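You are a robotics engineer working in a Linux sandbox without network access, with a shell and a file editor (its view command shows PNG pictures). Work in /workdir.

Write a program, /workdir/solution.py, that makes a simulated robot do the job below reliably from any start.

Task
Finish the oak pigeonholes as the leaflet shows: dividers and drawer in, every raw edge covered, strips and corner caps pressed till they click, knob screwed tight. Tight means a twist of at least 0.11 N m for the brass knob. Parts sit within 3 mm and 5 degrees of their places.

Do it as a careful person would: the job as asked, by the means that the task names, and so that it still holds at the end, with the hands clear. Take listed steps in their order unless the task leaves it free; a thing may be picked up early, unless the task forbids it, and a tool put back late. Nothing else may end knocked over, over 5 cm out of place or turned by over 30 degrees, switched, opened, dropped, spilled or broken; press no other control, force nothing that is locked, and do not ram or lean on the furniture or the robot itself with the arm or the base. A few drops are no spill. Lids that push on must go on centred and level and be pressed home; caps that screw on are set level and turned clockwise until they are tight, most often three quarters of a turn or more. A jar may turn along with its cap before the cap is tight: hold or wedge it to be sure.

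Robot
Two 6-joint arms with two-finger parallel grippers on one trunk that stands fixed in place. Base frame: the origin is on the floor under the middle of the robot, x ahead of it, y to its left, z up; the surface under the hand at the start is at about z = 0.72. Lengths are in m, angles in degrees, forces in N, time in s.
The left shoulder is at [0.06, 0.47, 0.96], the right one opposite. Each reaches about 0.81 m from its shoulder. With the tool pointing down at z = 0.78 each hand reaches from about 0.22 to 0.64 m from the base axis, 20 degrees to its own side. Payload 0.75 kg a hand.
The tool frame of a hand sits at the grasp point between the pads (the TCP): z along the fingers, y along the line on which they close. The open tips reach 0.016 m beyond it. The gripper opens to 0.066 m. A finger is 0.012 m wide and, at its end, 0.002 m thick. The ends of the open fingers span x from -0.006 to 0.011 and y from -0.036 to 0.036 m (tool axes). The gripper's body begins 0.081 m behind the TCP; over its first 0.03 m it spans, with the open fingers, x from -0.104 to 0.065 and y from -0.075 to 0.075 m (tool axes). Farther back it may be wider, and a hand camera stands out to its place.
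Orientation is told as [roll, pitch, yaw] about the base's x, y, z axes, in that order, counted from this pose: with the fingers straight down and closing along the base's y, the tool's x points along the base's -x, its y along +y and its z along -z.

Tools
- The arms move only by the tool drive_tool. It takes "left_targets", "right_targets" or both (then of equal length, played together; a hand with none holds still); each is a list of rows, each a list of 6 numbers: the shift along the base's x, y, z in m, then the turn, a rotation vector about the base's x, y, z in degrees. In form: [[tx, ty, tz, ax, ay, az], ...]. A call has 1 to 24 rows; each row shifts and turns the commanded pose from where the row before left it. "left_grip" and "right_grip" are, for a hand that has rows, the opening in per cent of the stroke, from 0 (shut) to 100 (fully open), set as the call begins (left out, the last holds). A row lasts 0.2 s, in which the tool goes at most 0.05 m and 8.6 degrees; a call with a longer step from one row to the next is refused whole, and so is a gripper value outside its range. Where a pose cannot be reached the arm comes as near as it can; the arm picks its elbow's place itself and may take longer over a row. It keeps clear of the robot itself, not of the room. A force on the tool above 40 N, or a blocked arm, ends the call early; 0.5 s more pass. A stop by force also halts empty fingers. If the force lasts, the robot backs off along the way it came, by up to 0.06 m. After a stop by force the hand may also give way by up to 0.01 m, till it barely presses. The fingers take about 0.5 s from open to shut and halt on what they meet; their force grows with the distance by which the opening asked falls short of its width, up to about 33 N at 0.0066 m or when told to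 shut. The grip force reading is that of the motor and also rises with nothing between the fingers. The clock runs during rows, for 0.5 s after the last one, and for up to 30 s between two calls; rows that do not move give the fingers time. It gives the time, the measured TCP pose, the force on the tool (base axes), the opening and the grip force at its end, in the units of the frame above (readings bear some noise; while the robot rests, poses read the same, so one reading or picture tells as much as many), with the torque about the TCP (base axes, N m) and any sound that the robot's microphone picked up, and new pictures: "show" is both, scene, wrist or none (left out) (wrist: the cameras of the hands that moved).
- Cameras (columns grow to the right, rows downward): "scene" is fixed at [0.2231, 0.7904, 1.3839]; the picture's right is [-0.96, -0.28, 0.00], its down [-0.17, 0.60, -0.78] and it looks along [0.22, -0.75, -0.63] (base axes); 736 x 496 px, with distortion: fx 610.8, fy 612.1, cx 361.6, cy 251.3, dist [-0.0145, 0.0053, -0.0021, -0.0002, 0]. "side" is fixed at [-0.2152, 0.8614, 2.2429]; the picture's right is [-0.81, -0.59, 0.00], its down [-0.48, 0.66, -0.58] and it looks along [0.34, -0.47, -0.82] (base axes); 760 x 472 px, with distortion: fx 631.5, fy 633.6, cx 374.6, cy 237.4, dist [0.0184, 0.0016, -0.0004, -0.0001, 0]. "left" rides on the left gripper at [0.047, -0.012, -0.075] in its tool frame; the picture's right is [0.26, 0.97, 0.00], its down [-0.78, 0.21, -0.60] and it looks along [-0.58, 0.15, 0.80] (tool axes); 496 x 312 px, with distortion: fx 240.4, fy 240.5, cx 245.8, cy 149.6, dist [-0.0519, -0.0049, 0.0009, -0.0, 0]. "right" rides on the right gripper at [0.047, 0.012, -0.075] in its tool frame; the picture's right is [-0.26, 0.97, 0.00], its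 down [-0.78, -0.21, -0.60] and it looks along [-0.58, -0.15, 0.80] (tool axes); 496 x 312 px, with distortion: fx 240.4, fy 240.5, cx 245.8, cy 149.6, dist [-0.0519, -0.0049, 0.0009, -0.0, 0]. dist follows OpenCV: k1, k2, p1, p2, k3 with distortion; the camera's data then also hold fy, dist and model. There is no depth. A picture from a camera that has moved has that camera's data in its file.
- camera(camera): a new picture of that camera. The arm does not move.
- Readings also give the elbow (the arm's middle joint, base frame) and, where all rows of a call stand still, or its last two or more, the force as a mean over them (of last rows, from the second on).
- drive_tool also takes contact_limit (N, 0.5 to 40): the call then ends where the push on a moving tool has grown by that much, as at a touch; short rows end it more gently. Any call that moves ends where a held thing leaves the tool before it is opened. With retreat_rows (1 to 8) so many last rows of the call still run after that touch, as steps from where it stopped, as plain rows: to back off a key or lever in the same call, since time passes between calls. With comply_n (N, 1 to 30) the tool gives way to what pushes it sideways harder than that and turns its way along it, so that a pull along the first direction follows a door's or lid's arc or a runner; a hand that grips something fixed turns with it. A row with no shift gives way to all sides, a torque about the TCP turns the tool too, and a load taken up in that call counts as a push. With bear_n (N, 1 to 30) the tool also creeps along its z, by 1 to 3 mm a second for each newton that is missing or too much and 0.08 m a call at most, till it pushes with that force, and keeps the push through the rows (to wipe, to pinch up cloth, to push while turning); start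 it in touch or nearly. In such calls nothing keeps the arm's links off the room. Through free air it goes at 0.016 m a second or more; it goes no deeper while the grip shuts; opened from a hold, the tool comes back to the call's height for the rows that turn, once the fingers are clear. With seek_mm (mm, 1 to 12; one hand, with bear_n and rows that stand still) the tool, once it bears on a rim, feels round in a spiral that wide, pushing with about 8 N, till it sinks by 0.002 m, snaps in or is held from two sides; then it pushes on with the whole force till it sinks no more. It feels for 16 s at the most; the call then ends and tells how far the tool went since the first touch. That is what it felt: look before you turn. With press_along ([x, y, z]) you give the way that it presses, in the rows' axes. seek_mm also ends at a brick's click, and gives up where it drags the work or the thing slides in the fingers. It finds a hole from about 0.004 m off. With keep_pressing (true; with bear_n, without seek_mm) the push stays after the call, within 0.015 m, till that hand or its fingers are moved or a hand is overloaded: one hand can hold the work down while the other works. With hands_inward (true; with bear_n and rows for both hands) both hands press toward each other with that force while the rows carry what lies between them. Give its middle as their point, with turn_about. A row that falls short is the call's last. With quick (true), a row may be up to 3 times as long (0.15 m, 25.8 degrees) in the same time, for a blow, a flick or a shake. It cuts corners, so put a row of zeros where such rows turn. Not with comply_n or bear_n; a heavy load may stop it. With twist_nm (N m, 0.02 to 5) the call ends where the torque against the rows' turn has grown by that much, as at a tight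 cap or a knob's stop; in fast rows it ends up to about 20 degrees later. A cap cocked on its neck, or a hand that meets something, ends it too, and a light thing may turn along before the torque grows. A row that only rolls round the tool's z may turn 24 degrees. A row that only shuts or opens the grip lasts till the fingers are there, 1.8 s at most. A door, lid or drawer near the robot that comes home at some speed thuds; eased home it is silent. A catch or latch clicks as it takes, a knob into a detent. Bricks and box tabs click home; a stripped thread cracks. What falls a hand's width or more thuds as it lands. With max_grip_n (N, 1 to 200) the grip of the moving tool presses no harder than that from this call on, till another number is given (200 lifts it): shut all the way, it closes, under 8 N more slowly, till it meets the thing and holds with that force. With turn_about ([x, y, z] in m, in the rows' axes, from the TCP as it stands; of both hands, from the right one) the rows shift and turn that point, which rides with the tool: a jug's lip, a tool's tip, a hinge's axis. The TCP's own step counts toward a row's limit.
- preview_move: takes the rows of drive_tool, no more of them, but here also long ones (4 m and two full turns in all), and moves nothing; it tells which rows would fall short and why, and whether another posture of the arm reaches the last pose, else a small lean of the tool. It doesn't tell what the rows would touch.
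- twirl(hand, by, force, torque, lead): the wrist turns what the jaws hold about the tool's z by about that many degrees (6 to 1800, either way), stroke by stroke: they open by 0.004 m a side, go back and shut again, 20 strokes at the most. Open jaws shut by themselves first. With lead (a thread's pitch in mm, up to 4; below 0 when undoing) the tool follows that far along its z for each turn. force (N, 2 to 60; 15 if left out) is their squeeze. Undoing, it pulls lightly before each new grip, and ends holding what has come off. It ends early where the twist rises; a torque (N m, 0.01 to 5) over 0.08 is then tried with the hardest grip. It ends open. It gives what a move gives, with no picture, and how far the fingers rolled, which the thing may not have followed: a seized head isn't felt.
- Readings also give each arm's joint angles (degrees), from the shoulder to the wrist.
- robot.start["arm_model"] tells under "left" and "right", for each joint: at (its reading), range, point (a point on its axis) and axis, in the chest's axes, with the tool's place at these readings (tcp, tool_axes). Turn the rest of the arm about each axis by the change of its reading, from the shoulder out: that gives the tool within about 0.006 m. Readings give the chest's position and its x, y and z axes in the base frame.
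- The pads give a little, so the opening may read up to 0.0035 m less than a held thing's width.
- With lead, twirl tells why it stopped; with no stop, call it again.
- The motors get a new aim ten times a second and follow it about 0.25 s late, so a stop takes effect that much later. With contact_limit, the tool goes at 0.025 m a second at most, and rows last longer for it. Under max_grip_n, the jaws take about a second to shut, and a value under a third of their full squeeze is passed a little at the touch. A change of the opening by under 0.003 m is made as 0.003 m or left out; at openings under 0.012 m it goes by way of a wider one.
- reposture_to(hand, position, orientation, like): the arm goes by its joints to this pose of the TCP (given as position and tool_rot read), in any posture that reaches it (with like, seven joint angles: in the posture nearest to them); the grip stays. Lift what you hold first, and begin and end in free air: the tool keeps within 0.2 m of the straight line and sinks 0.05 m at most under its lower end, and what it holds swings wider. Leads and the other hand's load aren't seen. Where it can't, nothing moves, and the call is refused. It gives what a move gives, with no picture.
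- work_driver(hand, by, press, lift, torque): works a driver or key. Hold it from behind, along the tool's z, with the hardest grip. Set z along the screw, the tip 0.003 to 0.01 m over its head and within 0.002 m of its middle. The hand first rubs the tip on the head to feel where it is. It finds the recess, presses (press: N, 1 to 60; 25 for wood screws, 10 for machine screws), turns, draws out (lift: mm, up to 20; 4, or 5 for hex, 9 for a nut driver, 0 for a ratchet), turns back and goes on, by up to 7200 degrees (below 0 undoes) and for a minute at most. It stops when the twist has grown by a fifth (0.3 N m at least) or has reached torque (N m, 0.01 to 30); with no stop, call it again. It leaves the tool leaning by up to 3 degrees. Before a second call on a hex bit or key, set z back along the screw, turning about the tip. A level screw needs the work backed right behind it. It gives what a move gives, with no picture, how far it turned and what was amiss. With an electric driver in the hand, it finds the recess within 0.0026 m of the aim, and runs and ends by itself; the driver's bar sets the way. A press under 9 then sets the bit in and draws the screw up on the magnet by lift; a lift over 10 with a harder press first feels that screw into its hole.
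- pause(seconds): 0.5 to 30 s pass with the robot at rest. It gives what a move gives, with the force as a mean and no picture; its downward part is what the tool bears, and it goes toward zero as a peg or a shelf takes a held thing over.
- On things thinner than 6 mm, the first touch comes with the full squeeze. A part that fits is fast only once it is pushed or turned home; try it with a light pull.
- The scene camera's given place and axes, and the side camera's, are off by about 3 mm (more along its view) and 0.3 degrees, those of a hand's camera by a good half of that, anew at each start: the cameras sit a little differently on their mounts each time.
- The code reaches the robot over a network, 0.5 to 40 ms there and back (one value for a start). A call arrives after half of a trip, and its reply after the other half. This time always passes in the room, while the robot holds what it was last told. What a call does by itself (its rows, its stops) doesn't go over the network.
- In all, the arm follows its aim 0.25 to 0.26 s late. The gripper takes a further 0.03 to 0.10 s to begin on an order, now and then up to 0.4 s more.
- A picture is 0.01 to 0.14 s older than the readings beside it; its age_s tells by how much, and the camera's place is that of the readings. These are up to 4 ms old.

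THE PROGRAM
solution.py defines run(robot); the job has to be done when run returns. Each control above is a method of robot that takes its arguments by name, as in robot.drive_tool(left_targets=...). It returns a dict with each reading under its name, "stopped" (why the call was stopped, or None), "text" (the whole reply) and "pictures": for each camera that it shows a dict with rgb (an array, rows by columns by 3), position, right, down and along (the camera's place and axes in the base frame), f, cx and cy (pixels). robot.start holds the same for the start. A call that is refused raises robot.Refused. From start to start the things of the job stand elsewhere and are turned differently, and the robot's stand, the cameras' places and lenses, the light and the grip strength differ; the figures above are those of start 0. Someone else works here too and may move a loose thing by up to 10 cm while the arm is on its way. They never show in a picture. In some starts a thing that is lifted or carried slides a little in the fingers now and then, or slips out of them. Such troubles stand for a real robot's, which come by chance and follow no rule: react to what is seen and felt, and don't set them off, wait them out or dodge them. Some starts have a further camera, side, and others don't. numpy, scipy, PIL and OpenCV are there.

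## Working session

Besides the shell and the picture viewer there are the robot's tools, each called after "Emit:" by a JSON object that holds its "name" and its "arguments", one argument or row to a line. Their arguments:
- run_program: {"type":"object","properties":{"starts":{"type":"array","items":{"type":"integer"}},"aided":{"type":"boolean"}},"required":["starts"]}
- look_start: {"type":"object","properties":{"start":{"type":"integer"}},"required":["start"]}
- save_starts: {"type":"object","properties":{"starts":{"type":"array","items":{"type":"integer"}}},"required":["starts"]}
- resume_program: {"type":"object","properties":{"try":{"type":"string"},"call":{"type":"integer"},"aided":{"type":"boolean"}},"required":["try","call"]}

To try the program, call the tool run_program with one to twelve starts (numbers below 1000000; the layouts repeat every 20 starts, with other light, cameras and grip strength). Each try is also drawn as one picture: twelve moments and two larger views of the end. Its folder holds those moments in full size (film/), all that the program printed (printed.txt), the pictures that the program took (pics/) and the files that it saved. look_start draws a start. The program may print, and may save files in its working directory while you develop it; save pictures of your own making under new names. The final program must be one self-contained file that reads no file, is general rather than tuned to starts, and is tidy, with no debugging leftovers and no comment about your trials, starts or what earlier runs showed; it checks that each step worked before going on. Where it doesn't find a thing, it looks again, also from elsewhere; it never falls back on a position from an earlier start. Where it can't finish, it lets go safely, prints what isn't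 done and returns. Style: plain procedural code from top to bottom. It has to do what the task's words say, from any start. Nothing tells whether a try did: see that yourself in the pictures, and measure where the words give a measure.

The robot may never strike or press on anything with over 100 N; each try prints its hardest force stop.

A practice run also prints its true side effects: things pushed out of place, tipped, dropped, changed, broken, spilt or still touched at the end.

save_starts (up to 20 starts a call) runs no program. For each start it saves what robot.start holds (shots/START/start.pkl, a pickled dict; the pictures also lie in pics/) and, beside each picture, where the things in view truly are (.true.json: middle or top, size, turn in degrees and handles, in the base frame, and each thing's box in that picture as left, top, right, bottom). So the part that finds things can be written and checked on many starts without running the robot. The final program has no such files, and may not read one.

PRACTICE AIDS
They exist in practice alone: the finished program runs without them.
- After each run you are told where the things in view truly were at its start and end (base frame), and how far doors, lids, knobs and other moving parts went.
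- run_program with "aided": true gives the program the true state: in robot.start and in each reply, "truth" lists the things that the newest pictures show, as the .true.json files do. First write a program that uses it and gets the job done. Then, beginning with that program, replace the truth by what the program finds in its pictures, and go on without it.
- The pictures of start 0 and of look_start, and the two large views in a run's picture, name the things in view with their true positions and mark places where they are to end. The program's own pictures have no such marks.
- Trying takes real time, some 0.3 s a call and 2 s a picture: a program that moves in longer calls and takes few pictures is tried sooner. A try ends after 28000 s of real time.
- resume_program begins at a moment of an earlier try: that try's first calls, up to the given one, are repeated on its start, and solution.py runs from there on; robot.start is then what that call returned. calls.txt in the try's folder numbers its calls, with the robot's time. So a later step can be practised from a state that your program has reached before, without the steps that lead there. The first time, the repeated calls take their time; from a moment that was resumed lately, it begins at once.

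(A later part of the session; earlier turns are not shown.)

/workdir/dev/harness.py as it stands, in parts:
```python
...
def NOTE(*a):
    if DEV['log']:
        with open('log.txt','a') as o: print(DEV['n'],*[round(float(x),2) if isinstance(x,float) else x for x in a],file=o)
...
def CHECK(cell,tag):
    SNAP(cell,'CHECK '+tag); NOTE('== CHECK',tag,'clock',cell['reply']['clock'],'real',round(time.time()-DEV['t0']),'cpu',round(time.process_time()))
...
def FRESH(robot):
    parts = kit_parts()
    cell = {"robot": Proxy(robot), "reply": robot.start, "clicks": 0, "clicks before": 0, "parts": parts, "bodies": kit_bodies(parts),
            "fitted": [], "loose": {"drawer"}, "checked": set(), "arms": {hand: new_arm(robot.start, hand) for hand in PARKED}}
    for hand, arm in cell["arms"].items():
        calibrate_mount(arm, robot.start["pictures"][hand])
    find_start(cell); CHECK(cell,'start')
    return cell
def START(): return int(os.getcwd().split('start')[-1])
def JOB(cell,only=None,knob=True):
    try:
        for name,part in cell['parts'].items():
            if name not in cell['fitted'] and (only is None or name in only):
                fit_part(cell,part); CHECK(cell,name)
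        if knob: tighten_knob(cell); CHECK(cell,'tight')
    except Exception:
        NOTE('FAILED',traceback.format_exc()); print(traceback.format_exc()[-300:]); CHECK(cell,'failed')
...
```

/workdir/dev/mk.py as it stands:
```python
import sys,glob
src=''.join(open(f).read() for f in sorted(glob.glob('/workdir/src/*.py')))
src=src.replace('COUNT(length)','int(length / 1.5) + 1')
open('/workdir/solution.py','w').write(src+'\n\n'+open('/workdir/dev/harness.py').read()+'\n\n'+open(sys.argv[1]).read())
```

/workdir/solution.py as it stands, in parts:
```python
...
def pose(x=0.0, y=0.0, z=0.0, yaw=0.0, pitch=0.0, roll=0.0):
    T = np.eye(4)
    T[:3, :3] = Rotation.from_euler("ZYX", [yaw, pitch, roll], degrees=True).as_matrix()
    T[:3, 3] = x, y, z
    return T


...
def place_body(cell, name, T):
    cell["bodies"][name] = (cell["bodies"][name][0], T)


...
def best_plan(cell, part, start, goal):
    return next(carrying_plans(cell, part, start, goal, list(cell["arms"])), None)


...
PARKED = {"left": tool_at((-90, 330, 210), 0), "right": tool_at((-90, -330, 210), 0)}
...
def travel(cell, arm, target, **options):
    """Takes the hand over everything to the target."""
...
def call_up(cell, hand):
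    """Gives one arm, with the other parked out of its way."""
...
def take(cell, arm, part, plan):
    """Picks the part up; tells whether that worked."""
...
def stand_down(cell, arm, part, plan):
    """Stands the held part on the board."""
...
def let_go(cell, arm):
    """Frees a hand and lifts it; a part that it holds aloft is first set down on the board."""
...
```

```bash
cd /workdir; cat dev/harness.py; cat src/g_plan.py
```

```text
# dev-only: logging proxy, checkpoints
import pickle,time,copy,os,traceback
np.set_printoptions(precision=2,suppress=True,linewidth=250)
DEV={'n':0,'t0':time.time(),'log':False}
def NOTE(*a):
    if DEV['log']:
        with open('log.txt','a') as o: print(DEV['n'],*[round(float(x),2) if isinstance(x,float) else x for x in a],file=o)
class Proxy:
    def __init__(s,robot): s._r=robot; s.start=robot.start; s.Refused=robot.Refused; DEV['log']=True
    def __getattr__(s,name):
        f=getattr(s._r,name)
        def call(**k):
            r=f(**k); DEV['n']+=1
            ex=[l for l in r['text'].split('\n') if not l.startswith(('left_','right_','chest','clock','left joints','right joints','stops so far'))]
            if ex and name!='camera': NOTE('***',name,ex)
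            DEV['last']=r
            with open('replies.pkl','ab') as o: pickle.dump((DEV['n'],name,k,r),o)
            return r
        return call
def slim(cell):
    return copy.deepcopy({k:v for k,v in cell.items() if k not in('robot','reply','bodies','parts')})|{'poses':{n:b[1].copy() for n,b in cell['bodies'].items()}}
def SNAP(cell,tag=''):
    if DEV['log']:
        with open('states.pkl','ab') as o: pickle.dump((DEV['n'],tag,slim(cell)),o)
def CHECK(cell,tag):
    SNAP(cell,'CHECK '+tag); NOTE('== CHECK',tag,'clock',cell['reply']['clock'],'real',round(time.time()-DEV['t0']),'cpu',round(time.process_time()))
def stream(path):
    with open(path,'rb') as f:
        while True:
            try: yield pickle.load(f)
            except (EOFError,pickle.UnpicklingError): return
def fatten(s):
    parts=kit_parts(); B=kit_bodies(parts); cell=copy.deepcopy(s); poses=cell.pop('poses')
    cell.setdefault('checked',set()); [a.setdefault('failed',[]) for a in cell['arms'].values()]
    cell['parts']=parts; cell['bodies']={n:(B[n][0],poses[n]) for n in poses}
    return cell
def RESUME(robot,run,call):
    import glob
    d=sorted(glob.glob(f'/workdir/runs/{run}*'))[0]
    s=[s for n,t,s in stream(d+'/states.pkl') if n==call][-1]
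    cell=fatten(s); cell['robot']=Proxy(robot); cell['reply']=robot.start; DEV['n']=call
    return cell
def FRESH(robot):
    parts = kit_parts()
    cell = {"robot": Proxy(robot), "reply": robot.start, "clicks": 0, "clicks before": 0, "parts": parts, "bodies": kit_bodies(parts),
            "fitted": [], "loose": {"drawer"}, "checked": set(), "arms": {hand: new_arm(robot.start, hand) for hand in PARKED}}
    for hand, arm in cell["arms"].items():
        calibrate_mount(arm, robot.start["pictures"][hand])
    find_start(cell); CHECK(cell,'start')
    return cell
def START(): return int(os.getcwd().split('start')[-1])
def JOB(cell,only=None,knob=True):
    try:
        for name,part in cell['parts'].items():
            if name not in cell['fitted'] and (only is None or name in only):
                fit_part(cell,part); CHECK(cell,name)
        if knob: tighten_knob(cell); CHECK(cell,'tight')
    except Exception:
        NOTE('FAILED',traceback.format_exc()); print(traceback.format_exc()[-300:]); CHECK(cell,'failed')
def DROP(cell,name,h,dx=0,dy=0,yaw=0,roll=0,pitch=0,fit=True):
    part=cell['parts'][name]
    try:
        plan=plan_carry(cell,part,cell['bodies'][name][1]) or next(lifting_plans(cell,part,cell['bodies'][name][1])); arm=call_up(cell,plan['hand'])
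        try:
            if take(cell,arm,part,plan):
                T=raised(tool_pose(arm),h-20); move(cell,arm,T,shifted(T,(dx,dy,0,roll,pitch,yaw)))
                arm['held']=None; set_grip(cell,arm,66)
        except Slipped as e: NOTE('NATURAL SLIP'); arm['held']=None
        CHECK(cell,'dropped '+name)
        search(cell,name)
        if fit=='carry':
            for _ in range(6):
                if carry(cell,part): break
            else: raise Trouble('six tries')
            cell['fitted'].append(name); cell['loose'].discard(name); look(cell,max(cell['arms'].values(),key=lambda a:np.linalg.norm(gap(PARKED[a['hand']],tool_pose(a))[:3])),True)
            CHECK(cell,'OK '+name); print('ok',name)
        elif fit: fit_part(cell,part); CHECK(cell,'OK '+name); print('ok',name)
    except Exception:
        NOTE('FAILED',traceback.format_exc()); print(name,traceback.format_exc()[-70:]); CHECK(cell,'failed '+name)
        for hand,arm in cell['arms'].items():
            try: arm['held']=None; set_grip(cell,arm,50); move(cell,arm,tool_pose(arm)@pose(z=-40)); travel(cell,arm,PARKED[hand])
            except Exception: NOTE('FAILED TO PARK',traceback.format_exc()); return False
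    return True
def NO_DIVIDERS(cell):
    for n in list(cell['parts']):
        if n.endswith(('upright strip','divider strip')): del cell['parts'][n]
def REFIT(cell,name,look_first=True):
    try:
        if look_first: search(cell,name)
        fit_part(cell,cell['parts'][name]); CHECK(cell,'OK '+name); print('ok',name); return True
    except Exception:
        NOTE('FAILED',traceback.format_exc()); print(name,traceback.format_exc()[-200:]); CHECK(cell,'failed '+name)
def SWAP(cell,a,b):
    a,b=cell['parts'][a],cell['parts'][b]; a['home'],b['home']=b['home'],a['home']


# ---------------------------------------------------------------- planning how a part is carried

WRIST, KNUCKLES = np.array([0.0, 0.0, -200.0]), np.array([-12.0, 0.0, -69.0])
PLATE, PLATE_BERTH = np.array([67.0, 0.0, 748.0]), 226.0
EASY_REACH, FULL_REACH, WRISTS_APART = 555.0, 590.0, 170.0
JOINT_MARGINS = (15, 7, 15, 15, 15, 15)
PALM = np.array([(x, s * y, z) for x, y, z in ((-20, 75, -81), (20, 75, -81), (-104, 25, -81), (62, 28, -68))
                 for s in (-1, 1)], float)
STAND = pose(-152, 0, 84, 90)
FREE_SPOTS = [(0, 365, 0), (50, 314, 0), (-30, 485, -18), (-30, -480, -18), (15, -480, -18), (90, -480, -18)]
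OPEN_TO_TAKE, OPEN_TO_LEAVE, RUN_UP = 14.0, 9.0, 13.0
NARROWER = [(OPEN_TO_TAKE, 1), (9, 1), (6, 0.8), (5, 0.2)]


def lies_fallen(cell, name):
    return name in cell["loose"] and cell["parts"][name]["kind"] in SMALL


def raised(T, height):
    return pose(z=height) @ T


def to_shoulder(arm, T):
    """The way from the wrist to the shoulder when the tool has this pose."""
    return apply(arm["base"], arm["geometry"]["points"][1]) - apply(T, WRIST)


def posture_for(arm, T):
    """The arm's usual joint readings for a pose, and by how much they miss it."""
    joints, miss = joints_for(arm, T, np.array([40.0, 20.0, 80.0, 0.0, 70.0, 40.0]))
    joints[5] = (joints[5] + 180) % 360 - 180
    return joints, miss


def reaches(arm, T):
    """Whether the arm holds this pose with all joints well inside their ranges, and clear of the robot's own plate."""
    from_plate = (apply(inv(arm["base"]) @ T, KNUCKLES) - PLATE)[::2]
    if np.linalg.norm(to_shoulder(arm, T)) > FULL_REACH or np.linalg.norm(from_plate) < PLATE_BERTH:
        return False
    (joints, miss), (low, high) = posture_for(arm, T), arm["geometry"]["range"].T
    return miss < 0.1 and joints[4] > 15 and np.all(np.minimum(joints - low, high - joints) > JOINT_MARGINS)


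@lru_cache(maxsize=500)
def hand_points(width):
    """Points all through the hand at this opening, and the room that each is to be given."""
    hulls = [(hull + (0, min(width, 66) / 2, 0)) * (1, side, 1) for hull in FINGER_HULLS for side in (-1, 1)] + [PALM]
    points = np.concatenate([np.linspace(a, b, 20) for hull in hulls for i, a in enumerate(hull) for b in hull[:i]])
    return points, np.clip(0.5 + 0.15 * (TIP[2] - points[:, 2]), 0.5, 4.0)


def keeps_off(bodies, T, points, margin):
    """Whether points of the frame T all keep their margin from all bodies."""
    for shape, place in bodies.values():
        local = apply(inv(place) @ T, points)
        least, most = local.min(0) - np.max(margin), local.max(0) + np.max(margin)
        for lo, hi in shape["solids"]:
            if (np.all(lo < most) and np.all(hi > least)
                    and np.any(np.linalg.norm(local - np.clip(local, lo, hi), axis=1) < margin)):
                return False
    return True


def hand_is_clear(bodies, T, width, care=1.0, berth=0.0):
    """Whether the hand keeps off all bodies at this pose and opening."""
    points, margin = hand_points(round(width, 1))
    return keeps_off(bodies, T, points, care * margin + berth)


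def room_to_take(cell, part, plan, start):
    """Whether the hand reaches the part and has room about it; notes in the plan how wide it is to open."""
    arm, T = cell["arms"][plan["hand"]], start @ inv(plan["grasp"])
    bodies = {**cell["bodies"], part["name"]: (part["shape"], start)}
    if not reaches(arm, T) or any(np.abs(gap(T, failed)).max() < 12 for failed in arm["failed"]):
        return False
    last_resort = part["name"] in cell["loose"] and plan["depth"] < 15
    for spare, care in NARROWER if last_resort else NARROWER[:1]:
        if hand_is_clear(bodies, T, plan["width"] + spare, care):
            plan["opening"] = plan["width"] + spare
            return reaches(arm, raised(T, 50)) and hand_is_clear(without(bodies, part["name"]), T, plan["width"], care)
    return False


def entry_pose(part, plan, x, y, z, dip=0.0, roll=0.0, skew=0.0):
    """The part's pose with the leading corner of its foot this far from the corner of the hole's mouth.

    x and y count toward that corner; dip and roll are shares of the part's full tilt; skew is a turn in degrees.
    """
    (sx, sy), (length, width, depth) = plan["lead"], part["foot"]
    corner = pose(yaw=plan["yaw"]) @ pose(sx * length / 2, sy * width / 2, -depth)
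    pitch = dip * np.degrees(part["dip"] / part["size"][0])
    tilt = pose(sx * x, sy * y, z, 0, sx * pitch, -sy * roll * part["roll"])
    return raised(plan["seat"], part["travel"]) @ pose(yaw=skew) @ corner @ tilt @ inv(corner)


def room_to_seat(cell, part, plan):
    """Whether the arm reaches all poses in which the part is put in, and the hand keeps clear in them."""
    arm, to_tool, others = cell["arms"][plan["hand"]], inv(plan["grasp"]), without(cell["bodies"], part["name"])
    tilted = entry_pose(part, plan, 0, 0, part["entry"][0][2], 1, 1) @ to_tool
    leave = entry_pose(part, plan, 0, 0, -part["loose"]) @ to_tool
    return (all(reaches(arm, T) for T in (leave, raised(leave, part["loose"] + 10), raised(tilted, 25)))
            and hand_is_clear(others, leave, plan["width"] + OPEN_TO_LEAVE)
            and (part["kind"] not in CLICKING or hand_is_clear(others, raised(tilted, 1.5), plan["width"])))


def strain(arm, T):
    """How awkward a pose is for the arm: far out, or with the hand turned from the arm's own direction."""
    way = to_shoulder(arm, T)
    return (max(np.linalg.norm(way) - EASY_REACH, 0) / 20) ** 2 + np.arctan2(way @ T[:3, 1], way @ T[:3, 0]) ** 2 / 5


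def carrying_plans(cell, part, start, goal, hands):
    """Ways for one hand to take a part from a pose (None: from the other hand) to a goal, the easiest first."""
    length, plans = part["size"][0], []
    bulk = length * part["size"][1] * part["foot"][2]
    alongs = np.multiply(part["alongs"], length)
    leans = range(0, 60 if part["kind"] in ("cap", "knob") and part["name"] in cell["loose"] else 45, 5)
    for depth, yaw, lean, along in product(part["depths"], part["yaws"], leans, alongs):
        to_tool = pose(yaw=yaw) @ tool_at((along, 0, 6 * np.sin(np.radians(lean)) - depth), 0, lean)
        effort = (lean / 30) ** 2 + (along / length / 0.18) ** 2 + (bulk * along / 1.5e6) ** 2
        effort += (part["depths"][0] - depth) / 12
        for hand, turn in product(hands, part["turns"]):
            arm, seat = cell["arms"][hand], goal @ pose(yaw=turn)
            tools = [T @ to_tool for T in (start, raised(seat, part["travel"])) if T is not None]
            if all(np.linalg.norm(to_shoulder(arm, T)) < FULL_REACH for T in tools):
                lead = np.where(to_shoulder(arm, tools[-1]) @ (seat @ pose(yaw=yaw))[:3, :2] > 0, 1, -1)
                lead[0] *= -1 if part["kind"] == "strip" else 1
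                plans.append({"cost": effort + sum(strain(arm, T) for T in tools), "hand": hand, "grasp": inv(to_tool),
                              "width": part["size"][1], "depth": depth, "yaw": yaw, "seat": seat, "lead": lead,
                              "place": goal, "final": goal is part["home"]})
    return (plan for plan in sorted(plans, key=lambda plan: plan["cost"])
            if (start is None or room_to_take(cell, part, plan, start)) and room_to_seat(cell, part, plan))


def best_plan(cell, part, start, goal):
    return next(carrying_plans(cell, part, start, goal, list(cell["arms"])), None)


def odd_grips(part, up):
    """Tool poses in the part's frame that pinch it from about above, with the width there and the effort they take."""
    strip, points = part["kind"] == "strip", part["shape"]["points"] - HEAD[:3, 3]
    for angle, depth in product(range(0, 360, 90 if part["kind"] == "cap" else 15), (5.5, 3.8, 2, 0, -2.6, -4)):
        across = (pose(roll=angle) if strip else pose(yaw=angle))[:3, 1]
        tilt, askew = abs(across @ up), strip and angle % 90 > 0
        if tilt > (0.15 if askew else 0.8):
            continue
        down = np.cross(across, np.cross(across, up)) / np.sqrt(1 - tilt ** 2)
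        spans = [points[points @ down < level] @ across for level in (depth - 2, depth + 0.3)]
        if not len(spans[0]) or depth < 1 and not strip:
            continue
        tapering = np.ptp(spans[1]) > np.ptp(spans[0]) + 0.2
        square = HEAD @ pose(*depth * down + (spans[1].min() + spans[1].max()) / 2 * across)
        square[:3, :3] = np.c_[np.cross(across, down), across, down]
        for lean, along in product((0, 15, -15, 30, -30, 42, -42), off_middles(part)):
            effort = ((tilt / 0.6) ** 2 + (lean / 30) ** 2 + (5.5 - depth) / 5 + 1.5 * askew + 3 * tapering
                      + abs(along) / 50)
            yield pose(along) @ square @ pose(pitch=lean) @ pose(*-TIP), np.ptp(spans[1]), effort


def off_middles(part):
    """Where along its length a fallen part may be held, so that its middle is left to the other hand."""
    length = part["size"][0]
    alongs = {round(min(0.25 * length, 36)), round(length / 2 - 19)} if part["kind"] == "strip" else {0}
    return sorted(alongs | {-along for along in alongs})


def lifting_plans(cell, part, start):
    """Ways to pick up a fallen part that lies at this pose, roughly the easiest first."""
    plans = [{"cost": effort + strain(arm, start @ to_tool), "hand": hand, "grasp": inv(to_tool), "width": width,
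              "depth": 14}
             for to_tool, width, effort in odd_grips(part, start[2, :3]) for hand, arm in cell["arms"].items()]
    for plan in sorted(plans, key=lambda plan: plan["cost"]):
        if plan["cost"] < 13 and room_to_take(cell, part, plan, start):
            yield {**plan, "cost": plan["cost"] + (OPEN_TO_TAKE + plan["width"] - plan["opening"]) / 4}


def hands_fit_together(giving, taking):
    """Whether two hands can hold the same part, each with its own fingers shut or open."""
    if np.linalg.norm(apply(giving["grasp"] @ inv(taking["grasp"]), WRIST) - WRIST) < WRISTS_APART + 30:
        return False
    for spare in (0, 0), (0, OPEN_TO_TAKE), (OPEN_TO_TAKE, 0), (0, OPEN_TO_TAKE / 2), (OPEN_TO_TAKE / 2, 0):
        (one, _), (other, margin) = hand_points(giving["width"] + spare[0]), hand_points(taking["width"] + spare[1])
        apart = cKDTree(one).query(apply(giving["grasp"] @ inv(taking["grasp"]), other), distance_upper_bound=10)[0]
        if np.any(apart < 2.5 + margin):
            return False
    return True


def resting_places(cell, part):
    """Where one hand can leave a part for the other: free-standing, or loose in a like part's empty place."""
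    if part["kind"] == "divider":
        return [STAND]
    return [other["home"] for name, other in cell["parts"].items()
            if name not in cell["fitted"] and other is not part and other["size"] == part["size"]]


def plan_carry(cell, part, start):
    """The next leg of a part's way home from this pose, or None."""
    plans = [best_plan(cell, part, start, part["home"])]
    if not plans[0] or plans[0]["cost"] > 3.5:
        for place in resting_places(cell, part):
            first, second = best_plan(cell, part, start, place), best_plan(cell, part, place, part["home"])
            if first and second:
                plans.append({**first, "cost": first["cost"] + second["cost"] + 3})
    return min((plan for plan in plans if plan), key=lambda plan: plan["cost"], default=None)


def plan_put_back(cell):
    """A plan to return the drawer to its own spot on the board if it has been moved among the other parts, or None."""
    drawer, T = cell["parts"]["drawer"], cell["bodies"]["drawer"][1]
    strayed = "drawer" in cell["loose"] and np.linalg.norm(gap(drawer["nest"], T)[:2]) > 12
    return best_plan(cell, drawer, T, drawer["nest"]) if strayed else None


def plan_hand_over(cell, part, start):
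    """The plans by which one hand lifts a fallen part and the other takes it the right way up, or None."""
    goals = [place for place in resting_places(cell, part) if best_plan(cell, part, place, part["home"])]
    takings = [plan for goal, hand in product([part["home"]] + goals, cell["arms"])
               for plan in islice(carrying_plans(cell, part, None, goal, [hand]), 30)]
    pairs = [pair for pair in product(islice(lifting_plans(cell, part, start), 60), takings)
             if pair[0]["hand"] != pair[1]["hand"]]
    pairs.sort(key=lambda pair: pair[0]["cost"] + pair[1]["cost"] + 3 * (not pair[1]["final"]))
    return next((pair for pair in pairs if hands_fit_together(*pair)), None)


def plan_legs(cell, part, start):
    """The plans by which a part is lifted from a pose and put in (None: it has to be laid down elsewhere first)."""
    plan = plan_carry(cell, part, start)
    if plan or not lies_fallen(cell, part["name"]):
        return plan, plan
    return plan_hand_over(cell, part, start) or (next(lifting_plans(cell, part, start), None), None)


def is_handy(lifting, plan):
    """Whether these plans for a fallen part are easy enough not to push it elsewhere first."""
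    return bool(lifting) and (lifting is plan or lifting["cost"] < 7)


def free_places(cell, arm, part, lie):
    """Poses on clear ground at which the hand can lay its part down, the easiest first.

    A cap or the knob is laid the same way up as it lay, a strip with the hand upright.
    """
    x, y, z = arm["grasp"][2, :3] * (0, -1, -1) if part["kind"] == "strip" else lie[2, :3]
    lie = pose(pitch=np.degrees(np.arctan2(-x, np.hypot(y, z))), roll=np.degrees(np.arctan2(y, z)))
    points, others, places = part["shape"]["points"], without(cell["bodies"], part["name"]), []
    for (x, y, ground), yaw in product(FREE_SPOTS, range(0, 360, 30)):
        T = pose(x, y, ground - apply(lie, points)[:, 2].min(), yaw) @ lie
        tool, (x, y, _) = T @ inv(arm["grasp"]), apply(T, points).T
        if (x.min() > -150 and np.abs(y).max() < 510 and reaches(arm, tool) and reaches(arm, raised(tool, 100))
                and keeps_off(others, raised(T, 3), points, 2) and keeps_off(others, raised(T, 21), points, 20)
                and hand_is_clear(others, tool, arm["width"] + OPEN_TO_LEAVE, 0.5)):
            places.append((strain(arm, tool), T))
    return [T for _, T in sorted(places, key=lambda place: place[0])]


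def plan_lay_down(cell, arm, part, lie):
    """The free place from which the held part is most easily taken on, else the place where it lay."""
    def effort(T):
        lifting, plan = plan_legs(cell, part, T)
        return 99 if not plan else plan["cost"] + (lifting is not plan) * (lifting["cost"] + 3)

    return min(free_places(cell, arm, part, lie)[:8], key=effort, default=lie)


def pushing_poses(cell, part, way, distance):
    """Hands and poses just behind a fallen part, from which the shut fingertips can push it this far along a way."""
    points = apply(cell["bodies"][part["name"]][1], part["shape"]["points"])
    others = without(cell["bodies"], part["name"])
    rear = points[points @ way < (points @ way).min() + 3]
    spot = (rear.min(0) + rear.max(0)) / 2 - RUN_UP * way
    spot[2] = max(spot[2] - 4, points[:, 2].min() + 3)
    heading, touches = np.degrees(np.arctan2(way[1], way[0])), []
    for (hand, arm), turn, lean, spin in product(cell["arms"].items(), range(0, 360, 45), (0, 15, 30, 42),
                                                 (90, -90, 0, 180)):
        tool = pose(*spot, heading + turn, -lean) @ pose(yaw=spin - turn) @ DOWN @ pose(*-TIP)
        touches.append((strain(arm, tool) + (lean / 30) ** 2 + (spin % 180 == 0), hand, tool))
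    for _, hand, tool in sorted(touches, key=lambda touch: touch[0])[:150]:
        stages = [pose(*run * way) @ tool for run in np.linspace(0, distance + RUN_UP, 6)]
        stages += [raised(stages[0], 50), raised(stages[-1], 50)]
        if (hand_is_clear(cell["bodies"], tool, 0, 0.5)
                and all(hand_is_clear(others, stage, 0) and reaches(cell["arms"][hand], stage) for stage in stages)):
            yield hand, tool


def plan_push(cell, part):
    """A hand, its pose and the shift by which it pushes a fallen part to where the fingers get round it, or None."""
    T, shape, strip = cell["bodies"][part["name"]][1], part["shape"], part["kind"] == "strip"
    core = apply(T, shape["points"] - 1.6 * shape["faces"].sum(1))[::3]
    headings = np.degrees(np.arctan2(T[1, 0], T[0, 0])) + np.array([0, 180]) if strip else range(0, 360, 30)
    for distance, heading in product((35, 55, 85), sorted(headings, key=lambda heading: np.cos(np.radians(heading)))):
        way = pose(yaw=heading)[:3, 0]
        swept = (core + np.linspace(0, distance, 12)[:, None, None] * way).reshape(-1, 3)
        if (T[0, 3] + distance * way[0] < -140
                or not keeps_off(without(cell["bodies"], part["name"]), pose(), swept, 0.01)):
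            continue
        touch, after = next(pushing_poses(cell, part, way, distance), None), pose(*distance * way) @ T
        if (touch and is_handy(next(lifting_plans(cell, part, after), None), None)
                and is_handy(*plan_legs(cell, part, after))):
            return {"hand": touch[0], "tool": touch[1], "shift": (distance + RUN_UP) * way}
    return None
```

```bash
cd /workdir; sed -n 292,515p src/h_job.py
```

```text
    travel(cell, arm, raised(start, 50), grip=0)
    if not still_there(cell, arm, part["name"]):
        return
    move(cell, arm, raised(start, 20), stride=10)
    look(cell, arm)
    move(cell, arm, start, stride=5)
    move(cell, arm, end, stride=4)
    NOTE("pushed", gap(tool_pose(arm), end), cell["reply"][arm["hand"] + "_force"])
    back = -4 * plan["shift"] / np.linalg.norm(plan["shift"])
    move(cell, arm, raised(pose(*back) @ end, 30), stride=6)
    search(cell, part["name"])


# ---------------------------------------------------------------- handing a part over

MEETING_SPOTS = np.array(list(product((-130, -60), (-90, 0, 90), (210, 250, 290))), float)
STAND_OFF = 70.0
IN_OTHER_HAND = spread(1.2, 1, 1.2, 1, 3, 1)


def meeting_pose(cell, part, giving, taking):
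    """A pose of the part in mid-air at which both hands hold it with ease and both cameras see the carcass, or None."""
    poses = np.tile(np.eye(4), (len(MEETING_SPOTS), 1500, 1, 1))
    poses[..., :3, :3], poses[..., :3, 3] = Rotation.random(1500, 0).as_matrix(), MEETING_SPOTS[:, None]
    poses = poses.reshape(-1, 4, 4)
    cost, apart = 99.0 * (poses[:, 2, 3] - np.abs(poses[:, 2, 0]) * part["size"][0] / 2 < TRAVEL_HEIGHT), 0
    for plan in giving, taking:
        arm, tools = cell["arms"][plan["hand"]], poses @ inv(plan["grasp"])
        wrists, cameras = tools[:, :3, :3] @ WRIST + tools[:, :3, 3], tools @ arm["mount"]
        shoulder = apply(arm["base"], arm["geometry"]["points"][1])
        sight = (0, 0, RIM) - cameras[:, :3, 3]
        cost += 6 * (1 - np.sum(sight * cameras[:, :3, 2], 1) / np.linalg.norm(sight, axis=1))
        cost += ((np.linalg.norm(wrists - shoulder, axis=1) - 440) / 120) ** 2
        cost += 99 * (wrists[:, 2] < 200)
        apart += wrists[:, 1] * np.sign(shoulder[1])
    cost += 99 * (apart < WRISTS_APART)
    giver, taker = cell["arms"][giving["hand"]], cell["arms"][taking["hand"]]
    for index in np.argsort(cost)[:min(np.sum(cost < 9), 600)]:
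        giver_at, taker_at = (poses[index] @ inv(plan["grasp"]) for plan in (giving, taking))
        if (all(reaches(arm, T) and reaches(arm, T @ pose(z=-STAND_OFF))
                and hand_is_clear(cell["bodies"], raised(T, -25), 40)
                for arm, T in ((giver, giver_at), (taker, taker_at)))
                and way_to(cell, giver, giver_at) and way_to(cell, taker, taker_at @ pose(z=-STAND_OFF))):
            NOTE("meet", cost[index], to_step(poses[index]))
            return poses[index]
    return None


def close_on_held(cell, giver, taker, plan):
    """Brings the open fingers round the part that the other hand holds and shuts them; tells whether they have it."""
    def before(distance):
        return cell["bodies"][giver["held"]][1] @ inv(plan["grasp"]) @ pose(z=-distance)

    for distance in (22, 0):
        view = look(cell, taker)
        grasp, fitted, shown = fit_held(cell, giver, view, giver["grasp"], IN_OTHER_HAND) if view else (None, 0, 0)
        NOTE("offered", to_step(pose(*-TIP) @ grasp @ inv(giver["grasp"]) @ pose(*TIP)) if view else None, fitted, shown)
        if fitted > max(0.45 * shown, 6):
            giver["grasp"] = grasp
            place_body(cell, giver["held"], tool_pose(giver) @ grasp)
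        elif distance == 0 and fitted < 0.3 * shown:
            break
        move(cell, taker, before(distance), stride=8)
    else:
        look(cell, taker)
        for _ in range(2):
            if np.linalg.norm(gap(before(0), tool_pose(taker))[:3]) > 1.0:
                move(cell, taker, before(0))
        set_grip(cell, taker, 0)
        NOTE("taken over", taker["width"], gap(tool_pose(taker), before(0)))
        if grips(taker, plan, 1.4):
            return True
        set_grip(cell, taker, plan["width"] + OPEN_TO_TAKE)
    move(cell, taker, before(STAND_OFF), stride=10)
    return False


def hand_over(cell, part, giving, taking):
    """Passes the held part to the other hand."""
    giver, taker = cell["arms"][giving["hand"]], cell["arms"][taking["hand"]]
    move(cell, giver, travel_pose(cell, giver, tool_pose(giver)))
    look(cell, giver)
    meeting = meeting_pose(cell, part, {**giving, "grasp": giver["grasp"]}, taking)
    if meeting is None:
        raise Trouble(f"the hands can't meet to turn the {part['name']} over")
    travel(cell, giver, meeting @ inv(giver["grasp"]))
    look(cell, giver)
    offered = cell["bodies"][part["name"]][1] @ inv(taking["grasp"])
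    travel(cell, taker, offered @ pose(z=-STAND_OFF), grip=taking["width"] + OPEN_TO_TAKE)
    if not any(close_on_held(cell, giver, taker, taking) for _ in range(2)):
        raise Trouble(f"the {taker['hand']} hand doesn't get hold of the {part['name']}")
    hold(cell, taker, part, taking, 2.5)
    giver["held"] = None
    set_grip(cell, giver, giving["width"] + OPEN_TO_TAKE)
    move(cell, giver, tool_pose(giver) @ pose(z=-STAND_OFF), stride=10)
    travel(cell, giver, PARKED[giver["hand"]])
    look(cell, taker)


# ---------------------------------------------------------------- putting a part in

SHIFTS = [(0, 0), (-1.2, -0.6), (0.8, 0.8), (-1.5, 0.8), (1, -1.2), (-2.5, -1.5), (0, 0), (-1, 1.5), (-3, 0)]
DETOURS = [(0, 0, 0), (0.4, 1.2, 0), (0.8, 2, 0), (0, -1.2, 0), (0.8, 1.2, 0.4), (0.8, 1.2, -0.4), (1.6, 2.8, 0),
           (-0.8, 0.6, 0), (0, -2.2, 0)]


def entry_tool(arm, part, plan, *where):
    return entry_pose(part, plan, *where) @ inv(arm["grasp"])


def guide(cell, arm, part, plan, where, force, **options):
    """Leads the held part toward an entry pose while its foot pushes with a force (toward the corner, and up)."""
    force = (plan["seat"] @ pose(yaw=plan["yaw"]))[:3, :3] @ np.multiply(force, (*plan["lead"], 1))
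    foot = apply(arm["grasp"], (apply(inv(arm["grasp"]), TIP)[0], 0, -part["foot"][2]))
    bear(cell, arm, (entry_tool(arm, part, plan, *where), force), point=foot, **options)
    NOTE("guide", np.array(where, float), to_step(inv(entry_pose(part, plan, 0, 0, 0)) @ cell["bodies"][part["name"]][1]), cell["reply"][arm["hand"] + "_force"])


def depth_in(cell, part, plan):
    """How deep the held part's foot is in its hole: a panel's at its higher end, else at the middle."""
    length, _, depth = part["foot"]
    ends = [(s * length / 2 * (part["kind"] != "strip"), 0, -depth) for s in (-1, 1)]
    ends = apply(cell["bodies"][part["name"]][1], ends)
    return plan["seat"][2, 3] - depth + part["travel"] - ends[:, 2].max()


def off_middle(cell, part, plan):
    """How far the held part's foot lies off the middle of its hole, toward the leading corner, and its skew."""
    foot = pose(z=-part["foot"][2], yaw=plan["yaw"])
    off = to_step(inv(plan["seat"] @ foot) @ cell["bodies"][part["name"]][1] @ foot)
    return np.r_[off[:2] * plan["lead"], off[5]]


def enter(cell, arm, part, plan, shift):
    """Sets a corner of the tilted foot into the hole, slides it into the hole's corner and stands the part up."""
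    short = shift - np.array(part["short"])
    move(cell, arm, entry_tool(arm, part, plan, *short, 20, 1, 1), stride=12)
    look(cell, arm, True)
    move(cell, arm, entry_tool(arm, part, plan, *short, 6 + 4 * (part["kind"] == "strip"), 1, 1), stride=5)
    for x, y, z, dip, roll, force in part["entry"]:
        where = short[0] if x is None else x, short[1] if y is None else y, z, dip, roll
        guide(cell, arm, part, plan, where, force, stride=1.5, turn=1.2)
    if part["kind"] == "strip":
        return rock_in(cell, arm, part, plan)
    NOTE("level", part["name"], depth_in(cell, part, plan))
    if depth_in(cell, part, plan) < part["entered"][0]:
        return False
    lower(cell, arm, part, plan, min(part["loose"], 11), 3)
    look(cell, arm, True)
    NOTE("entered", part["name"], depth_in(cell, part, plan))
    return depth_in(cell, part, plan) > part["entered"][1]


def rock_in(cell, arm, part, plan):
    """Rocks the held strip across its slot, so that it drops in; tells whether the slot holds it from both sides."""
    for _ in range(3):
        play = 0.0
        for side in (1, -1):
            guide(cell, arm, part, plan, (1, 2.3 * side, -part["loose"]), (0.8, 1.2 * side, -3), stride=1.5)
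            play += side * off_middle(cell, part, plan)[1]
        NOTE("rocked", part["name"], play, off_middle(cell, part, plan), depth_in(cell, part, plan))
        if abs(off_middle(cell, part, plan)[1]) > 4.5:
            break
        if play < 2.8 and depth_in(cell, part, plan) > 3.2:
            guide(cell, arm, part, plan, (0, 0, -part["loose"]), (0, 0, -2))
            return True
    return False


def lower(cell, arm, part, plan, goal, tries):
    """Lets the part down its hole to a depth; where it catches, it is eased up, looked at and led a little aside."""
    aside, caught = np.zeros(3), 0
    while caught < tries and depth_in(cell, part, plan) < goal - 1.5:
        depth = depth_in(cell, part, plan)
        if caught and depth > 12:
            guide(cell, arm, part, plan, (0, 0.5, -max(depth - 4, 11)), (0, 0, 1.5))
            arm["cov"][BASE, BASE] += CARCASS_PLAY
            look(cell, arm, True)
            aside = np.array([0, 0.5, 0])
        # A long panel runs truest along the side that leads.
        detour = DETOURS[(caught + (part["size"][0] > 100 and 9 < depth < 20)) % len(DETOURS)]
        detour = np.multiply(detour, min(part["size"][1] / 16, part["loose"] / 12, 1))
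        miss = np.clip(off_middle(cell, part, plan) - aside, (-2, -2, -0.5), (2, 2, 0.5))
        aside = detour - 0.5 * miss * (1, 1, part["loose"] > 20)
        aim = min(depth + (6 if depth < 24 or caught else 25), goal + 0.5)
        push = 1 if depth < 9 else 2 * (caught > 2 and depth > 24)
        guide(cell, arm, part, plan, (*aside[:2], -aim, 0, 0, aside[2]), (0, 0, -push), stride=5)
        caught = caught + 1 if depth_in(cell, part, plan) < depth + 0.4 * (aim - depth) else 0
    return caught < tries


def has_clicked(cell):
    """Whether one more catch has taken than had before the part at hand was put in."""
    return cell["clicks"] > cell["clicks before"]


def press_held(cell, arm, part, plan):
    """Presses the held part harder and harder until it clicks; tells whether it is well down in its hole."""
    for force in (8, 12, 16) if part["kind"] == "cap" else (9, 14, 20):
        if not has_clicked(cell):
            guide(cell, arm, part, plan, (0, 0, -part["travel"]), (0, 0, -force))
    depth = depth_in(cell, part, plan)
    NOTE("pressed", part["name"], has_clicked(cell), off_middle(cell, part, plan), depth)
    guide(cell, arm, part, plan, (0, 0, -max(depth, part["travel"])), (0, 0, -2))
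    return has_clicked(cell) or depth > part["travel"] - 2.5


def pressing_pose(arm, point):
    """The tool's pose with the edge of its fingertips on a point, leaning no more than the arm's reach demands."""
    way = -to_shoulder(arm, tool_at(point, 0))
    for lean in range(10, 50, 5):
        T = pose(*point, np.degrees(np.arctan2(way[1], way[0])), -lean) @ DOWN @ pose(*-TIP_EDGE)
        if np.linalg.norm(to_shoulder(arm, T)) < EASY_REACH:
            break
    return T


def press_home(cell, hand, part, seat):
    """Presses on the part's top with the shut fingers; tells whether it clicked or, if it has no catch, is down."""
    arm, clicks = call_up(cell, hand), part["kind"] in CLICKING
    for along in {"strip": (0, 0.3, -0.3), "cap": (0,), "drawer": (0.15, -0.15)}[part["kind"]]:
        spot = pressing_pose(arm, apply(seat, (along * part["size"][0], 0, 0)))
        travel(cell, arm, raised(spot, 22), grip=0)
        look(cell, arm, True)
```

```bash
cd /workdir; cat src/b_shapes.py; cat tmp/d2.py tmp/lib.py; cat dev/lg.sh; ls runs | tail -30
```

```text
# ---------------------------------------------------------------- the drawing of the kit

TABLE_TOP = 720.0
RIM = 90.0
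STRIP_HEAD = 8.0
SIDES = [(s, t) for s in (-1, 1) for t in (-1, 1)]


def carcass_shape():
    groove, slot, cuts = [RAW_SIDE, RAW_SIDE, WHITE], [SLOT] * 3, []
    for s, t in SIDES:
        cuts.append(((s * 94, t * 47.5 - 8.5, 6), (s * 97, t * 47.5 + 8.5, RIM), groove))
        cuts.append(((t * 32 - 6.5, s * 134.45, 6), (t * 32 + 6.5, s * 137.45, RIM), groove))
    for s in (-1, 1):
        cuts.append(((s * 102 - 2.5, -122.5, RIM - 9), (s * 102 + 2.5, 122.5, RIM), slot))
        cuts.append(((-82, s * 142.45 - 2.5, RIM - 9), (82, s * 142.45 + 2.5, RIM), slot))
    hollow = ((-94, -134.45, 6), (94, 134.45, RIM), [OAK, OAK, WHITE])
    walls = [((s * x, s * y, 0), (s * 110, s * 150.45, RIM)) for s in (-1, 1) for x, y in ((94, -150), (-110, 134.45))]
    return make_shape([block((-110, -150.45, 0), (110, 150.45, RIM), [OAK, OAK, RAW], cuts + [hollow] + cuts[:8]),
                       block((25, -25, 6), (75, 25, 6.1), [LABEL] * 3)],
                      [drum((s * 102, t * 142.45, RIM), 3.4, 0, [HOLE] * 2) for s, t in SIDES], walls)


def divider_shape(length, thickness, slot, grooved):
    y = thickness / 2
    cuts = [((t * 32 - 6.5, s * y, -84), (t * 32 + 6.5, s * (y - 3), 0), [RAW_SIDE] * 3) for s, t in SIDES if grooved]
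    cuts.append(((-slot / 2, -2.5, -9), (slot / 2, 2.5, 0), [SLOT] * 3))
    return make_shape([block((-length / 2, -y, -84), (length / 2, y, 0), [RAW_SIDE, OAK, RAW], cuts)])


def strip_shape(length, width):
    paints = [STRIP_SIDE, STRIP_SIDE, STRIP]
    return make_shape([block((-length / 2, -width / 2, -STRIP_HEAD), (length / 2, width / 2, 0), paints, radius=1.0),
                       block((12 - length / 2, -2, -14), (length / 2 - 12, 2, -STRIP_HEAD), paints)])


def cap_shape():
    return make_shape([block((-8, -8, -10), (8, 8, 0), [BRASS_SIDE, BRASS_SIDE, BRASS], radius=1.7)],
                      [drum((0, 0, -10), 3, 8, [BRASS_SIDE] * 2)])


def drawer_shape():
    hollow = ((-34.5, -23, -88), (34.5, 27, -16), [INSIDE] * 3)
    return make_shape([block((-38.5, -27, -12), (38.5, 27, 0), [OAK, OAK, FRONT], radius=0.5),
                       block((-38.4, -26.9, -92), (38.4, 26.9, -12), [GREY] * 3, [hollow])],
                      [drum((0, 0, 0), 3.2, 0, [HOLE] * 2)])


def knob_shape():
    return make_shape([], [drum((0, 0, 0), 12, 10.5, [BRASS_SIDE, BRASS], 1.0),
                           drum((0, 0, -10.5), 5, 9, [BRASS_SIDE] * 2), drum((0, 0, -19.5), 8, 2, [BRASS_SIDE] * 2),
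                           drum((0, 0, -21.5), 2.7, 9, [GREY] * 2)])


def board_shape(parts):
    blocks = [block((-175, -430, -18), (175, 430, 0), [BOARD_SIDE, BOARD_SIDE, BOARD]),
              block((-180, -3000, -40), (3000, 3000, -18), [TABLE] * 3)]
    for s, t in SIDES:
        corner = (s * 122.8, t * 163.2, 0)
        blocks.append(block(corner, (s * 81.4, t * 151.9, 12), [RAW_SIDE, RAW_SIDE, BRACKET]))
        blocks.append(block(corner, (s * 111.5, t * 121.8, 12), [RAW_SIDE, RAW_SIDE, BRACKET]))
    for part in parts:
        if part["kind"] == "strip":
            middle, half = part["nest"][:3, 3] * (1, 1, 0), part["foot"][0] / 2
            slot = (middle + (-half - 1, -2.6, 0.5), middle + (half + 1, 2.6, 8), [REST] * 3)
            blocks.append(block(middle - (half + 5, 5.1, 0), middle + (half + 5, 5.1, 8), [REST, REST, BOARD], [slot]))
    holes = [drum(part["nest"][:3, 3] * (1, 1, 0), 3.4, 0, [HOLE] * 2) for part in parts
             if part["kind"] in ("cap", "knob")]
    return make_shape(blocks, holes)


def kit_parts():
    """The parts in the leaflet's order.

    A part's origin is the middle of its top and its length lies along x.  Its
    foot (length, width, depth under the top) is what goes into the carcass,
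    its nest is where it is packed and its home is where it belongs.
    """
    parts = {}

    def add(name, kind, size, foot, shape, nest, home):
        parts[name] = {"name": name, "kind": kind, "size": size, "foot": foot, "shape": shape, "nest": nest,
                       "home": home, **HANDLING[kind]}

    upright, short = divider_shape(192.8, 16, 164, True), divider_shape(83.7, 12, 55, False)
    for name, y, home in (("left upright", 390, 47.5), ("right upright", 340, -47.5)):
        add(name, "divider", (192.8, 16), (192.8, 16, 84), upright, pose(50, y, 72), pose(0, home, RIM))
    for name, nest, home in (("middle divider", (105, 290), (-32, 0)), ("right divider", (105, 240), (32, -94.95)),
                             ("left divider", (-5, 290), (32, 94.95))):
        add(name, "divider", (83.7, 12), (83.7, 12, 84), short, pose(*nest, 72), pose(*home, RIM, 90))
    for corner, nest, s, t in (("far right", 390, 1, -1), ("far left", 306, 1, 1), ("near left", 264, -1, 1),
                               ("near right", 348, -1, -1)):
        add(corner + " cap", "cap", (16, 16), (0, 6, 18), cap_shape(), pose(-115, nest, 10),
            pose(s * 102, t * 142.45, RIM + 10))
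    top = RIM + STRIP_HEAD
    for i, (wall, s) in enumerate({"far": 1, "near": -1}.items()):
        add(wall + " strip", "strip", (268, 16), (244, 4, 14), strip_shape(268, 16), pose(-5, -244 + 39 * i, 16),
            pose(s * 102, 0, top, 90))
    for wall, nest, y in (("right wall", -400, -142.45), ("left wall", -283, 142.45), ("right upright", -361, -47.5),
                          ("left upright", -322, 47.5)):
        add(wall + " strip", "strip", (187, 16), (163, 4, 14), strip_shape(187, 16), pose(-55, nest, 16),
            pose(0, y, top))
    for i, divider in enumerate(["right divider", "left divider", "middle divider"]):
        add(divider + " strip", "strip", (78, 12), (54, 4, 14), strip_shape(78, 12), pose(110, -283 - 39 * i, 16),
            parts[divider]["home"] @ pose(z=STRIP_HEAD))
    add("drawer", "drawer", (77, 54), (76.8, 53.8, 92), drawer_shape(), pose(-10, 225, 92), pose(-66, 0, top, -90))
    add("knob", "knob", (24, 24), (0, 5.5, 30.5), knob_shape(), pose(-115, 215, 21.5), pose(-66, 0, top + 21.5))
    return parts


def kit_bodies(parts):
    """The shapes of the kit as it is packed, with their poses."""
    bodies = {"board": (board_shape(parts.values()), pose()), "carcass": (carcass_shape(), pose())}
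    bodies.update({name: (part["shape"], part["nest"]) for name, part in parts.items()})
    return bodies


# How each kind of part is handled.
#   depths, alongs, yaws: how far below its top, where along its length and which ways round it may be gripped
#   turns: which ways round it may sit
#   travel, loose: how deep its foot goes in, and how far of that it is simply lowered
#   entered: from what depths on it counts as having found its hole, and as being in it
#   dip, roll: how it is tilted as it enters (mm from end to end, degrees)
#   short: how far from the end and from the side of the hole its leading corner comes down
#   entry: that corner's way in; each stage is x, y (None: still short), z, the shares of dip and roll, and the push
MIDDLING = np.linspace(-0.24, 0.24, 9)
PANEL_ENTRY = [(None, None, -2.5, 1, 1, (0, 0, 0)), (1.2, None, -2.5, 1, 1, (0.4, 0, 0)),
               (1.2, None, -3, 0, 1, (0.4, 0, -0.5)), (0.8, 0.8, -3.5, 0, 1, (0, 0.6, -0.5)),
               (0, 0.2, -5, 0, 0, (0, 0, -1.3))]
STRIP_ENTRY = [(None, None, -2, 1, 1, (0, 0, -2)), (None, 1, -3.8, 1, 1, (0, 1, -3)),
               (None, 0.5, -5.6, 1, 0, (0, 0.6, -3)), (None, -1.2, -5.6, 1, 0, (0, -0.8, -3)),
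               (2, 0.3, -5.6, 0.8, 0, (1.4, 0, -3)), (1.5, 0, -5.4, 0, 0, (1.2, 0, -3))]
CAP_ENTRY = [(None, None, -1.5, 1, 1, (0, 0, -1)), (None, 0.8, -2.5, 0, 1, (0, 0.6, -1.5)),
             (0, 0.2, -5, 0, 0, (0, 0, -1.3))]
KNOB_ENTRY = [(None, None, -1.2, 1, 1, (0, 0, -1)), (None, 0.8, -2.2, 0, 1, (0, 0.6, -1.5)),
              (0, 0.2, -2.5, 0, 0, (0, 0, -1.3))]
HANDLING = {
    "divider": {"depths": (36, 29, 22), "alongs": MIDDLING, "yaws": (0, 180), "turns": (0, 180), "travel": 84,
                "loose": 84, "entered": (3.5, 6.6), "dip": 7, "roll": 20, "short": (2.5, 3), "entry": PANEL_ENTRY},
    "cap": {"depths": (7.7,), "alongs": (0,), "yaws": (0, 90, 180, 270), "turns": (0, 90, 180, 270), "travel": 8,
            "loose": 7, "entered": (2, 4.2), "dip": 0, "roll": 20, "short": (0, 1.4), "entry": CAP_ENTRY},
    "strip": {"depths": (6.4,), "alongs": (0, 0.04, -0.04, 0.08, -0.08), "yaws": (0, 180), "turns": (0, 180),
              "travel": 6, "loose": 5.4, "dip": 9, "roll": 20, "short": (7, 2.2), "entry": STRIP_ENTRY},
    "drawer": {"depths": (28, 20, 13), "alongs": (0,), "yaws": (0, 180), "turns": (0,), "travel": 92,
               "loose": 62, "entered": (3.5, 6.6), "dip": 7, "roll": 6, "short": (3, 3), "entry": PANEL_ENTRY},
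    "knob": {"depths": (9,), "alongs": (0,), "yaws": range(0, 360, 45), "turns": range(0, 360, 45), "travel": 9,
             "loose": 3, "entered": (-0.3, 0.3), "dip": 0, "roll": 18, "short": (0, 1), "entry": KNOB_ENTRY},
}
CLICKING, SMALL = ("cap", "strip"), ("cap", "strip", "knob")
exec(open('/workdir/tmp/lib.py').read())
import sys,time
cell=STATE('043_start102','left upright'); P=cell['parts']; names=list(P); D=P['drawer']
late=sys.argv[1]=='late'
xs=range(-62,100,24); ys=[184,186,188,190,192,195,200,205,225,240,255]+([290,320] if late else [])
for y in ys:
    row=''
    for x in xs:
        for n in names: place_body(cell,n,P[n]['home' if late and n not in('knob',) else 'nest'])
        cell['fitted']=[]
        T=pose(x,y,92); place_body(cell,'drawer',T)
        if not keeps_off(without(cell['bodies'],'drawer'),pose(z=1.1),apply(T,np.mgrid[-38:39:4,-27:28:6,-92:0:15].reshape(3,-1).T),1.0): row+='      -      '; continue
        p=plan_carry(cell,D,T) if late else plan_put_back(cell)
        row+=f"{p['hand'][0]} d{p['depth']} o{p['opening']:.0f} {np.degrees(np.arccos(-p['grasp'][2,2])):2.0f} " if p else '     none    '
    print(y,row,flush=True)
print('   ',''.join(f'{x:<13d}' for x in xs))
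import glob
src=''.join(open(f).read() for f in sorted(glob.glob('/workdir/src/*.py')))
exec(src+'\n\n'+open('/workdir/dev/harness.py').read())
def STATE(run,tag=None,call=None):
    for n,t,s in stream(glob.glob(f'/workdir/runs/{run}*')[0]+'/states.pkl'):
        if (tag and t=='CHECK '+tag) or n==call: return fatten(s)
#!/bin/bash
# lg.sh RUN from to [grep -E pattern]
awk -v a=$2 -v b=$3 '$1+0>=a && $1+0<=b' /workdir/runs/$1*/log.txt | grep -E "${4:-.}" | tr -s ' ' | sed 's/\[ /[/g; s/ \]/]/g' | cut -c1-${W:-170}
042_start94
042_start95
042_start96
042_start97
042_start98
042_start99
043_start102
043_start103
043_start104
043_start105
043_start106
043_start107
043_start108
043_start109
043_start110
043_start111
043_start112
043_start113
044_start114
044_start115
044_start116
044_start117
044_start118
044_start119
044_start120
044_start121
044_start122
044_start123
044_start124
044_start125
```

```bash
cd /workdir; cat > tmp/d3.py <<'EOF'
EARLY={102:(-20,250,0),103:(0,190,0),105:(-58,205,0),106:(15,243,8)}
LATE={107:(-30,193,0),108:(10,196,0),109:(60,300,15)}
def MOVE(cell,x,y,yaw):
    D=cell['parts']['drawer']
    for _ in range(3):
        plan=best_plan(cell,D,cell['bodies']['drawer'][1],pose(x,y,92,yaw))
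        if not plan: print('no plan to displace'); return
        arm=call_up(cell,plan['hand'])
        if take(cell,arm,D,plan): break
    stand_down(cell,arm,D,plan); travel(cell,arm,PARKED[arm['hand']])
    place_body(cell,'drawer',D['nest']); CHECK(cell,'displaced')
def run(robot):
    cell=FRESH(robot); s=START()
    try:
        if s in EARLY: MOVE(cell,*EARLY[s])
        JOB(cell,[n for n,p in cell['parts'].items() if p['kind']=='divider'],knob=False)
        if s in LATE: MOVE(cell,*LATE[s])
        JOB(cell,['drawer'],knob=False)
        for hand,arm in cell['arms'].items():
            let_go(cell,arm); travel(cell,arm,PARKED[hand])
    except Exception:
        NOTE('FAILED',traceback.format_exc()); print(traceback.format_exc()[-300:])
    print(cell['fitted'])
EOF
python3 dev/mk.py tmp/d3.py; python3 -c "import ast;ast.parse(open('solution.py').read())"
```

```text
(no output)
```

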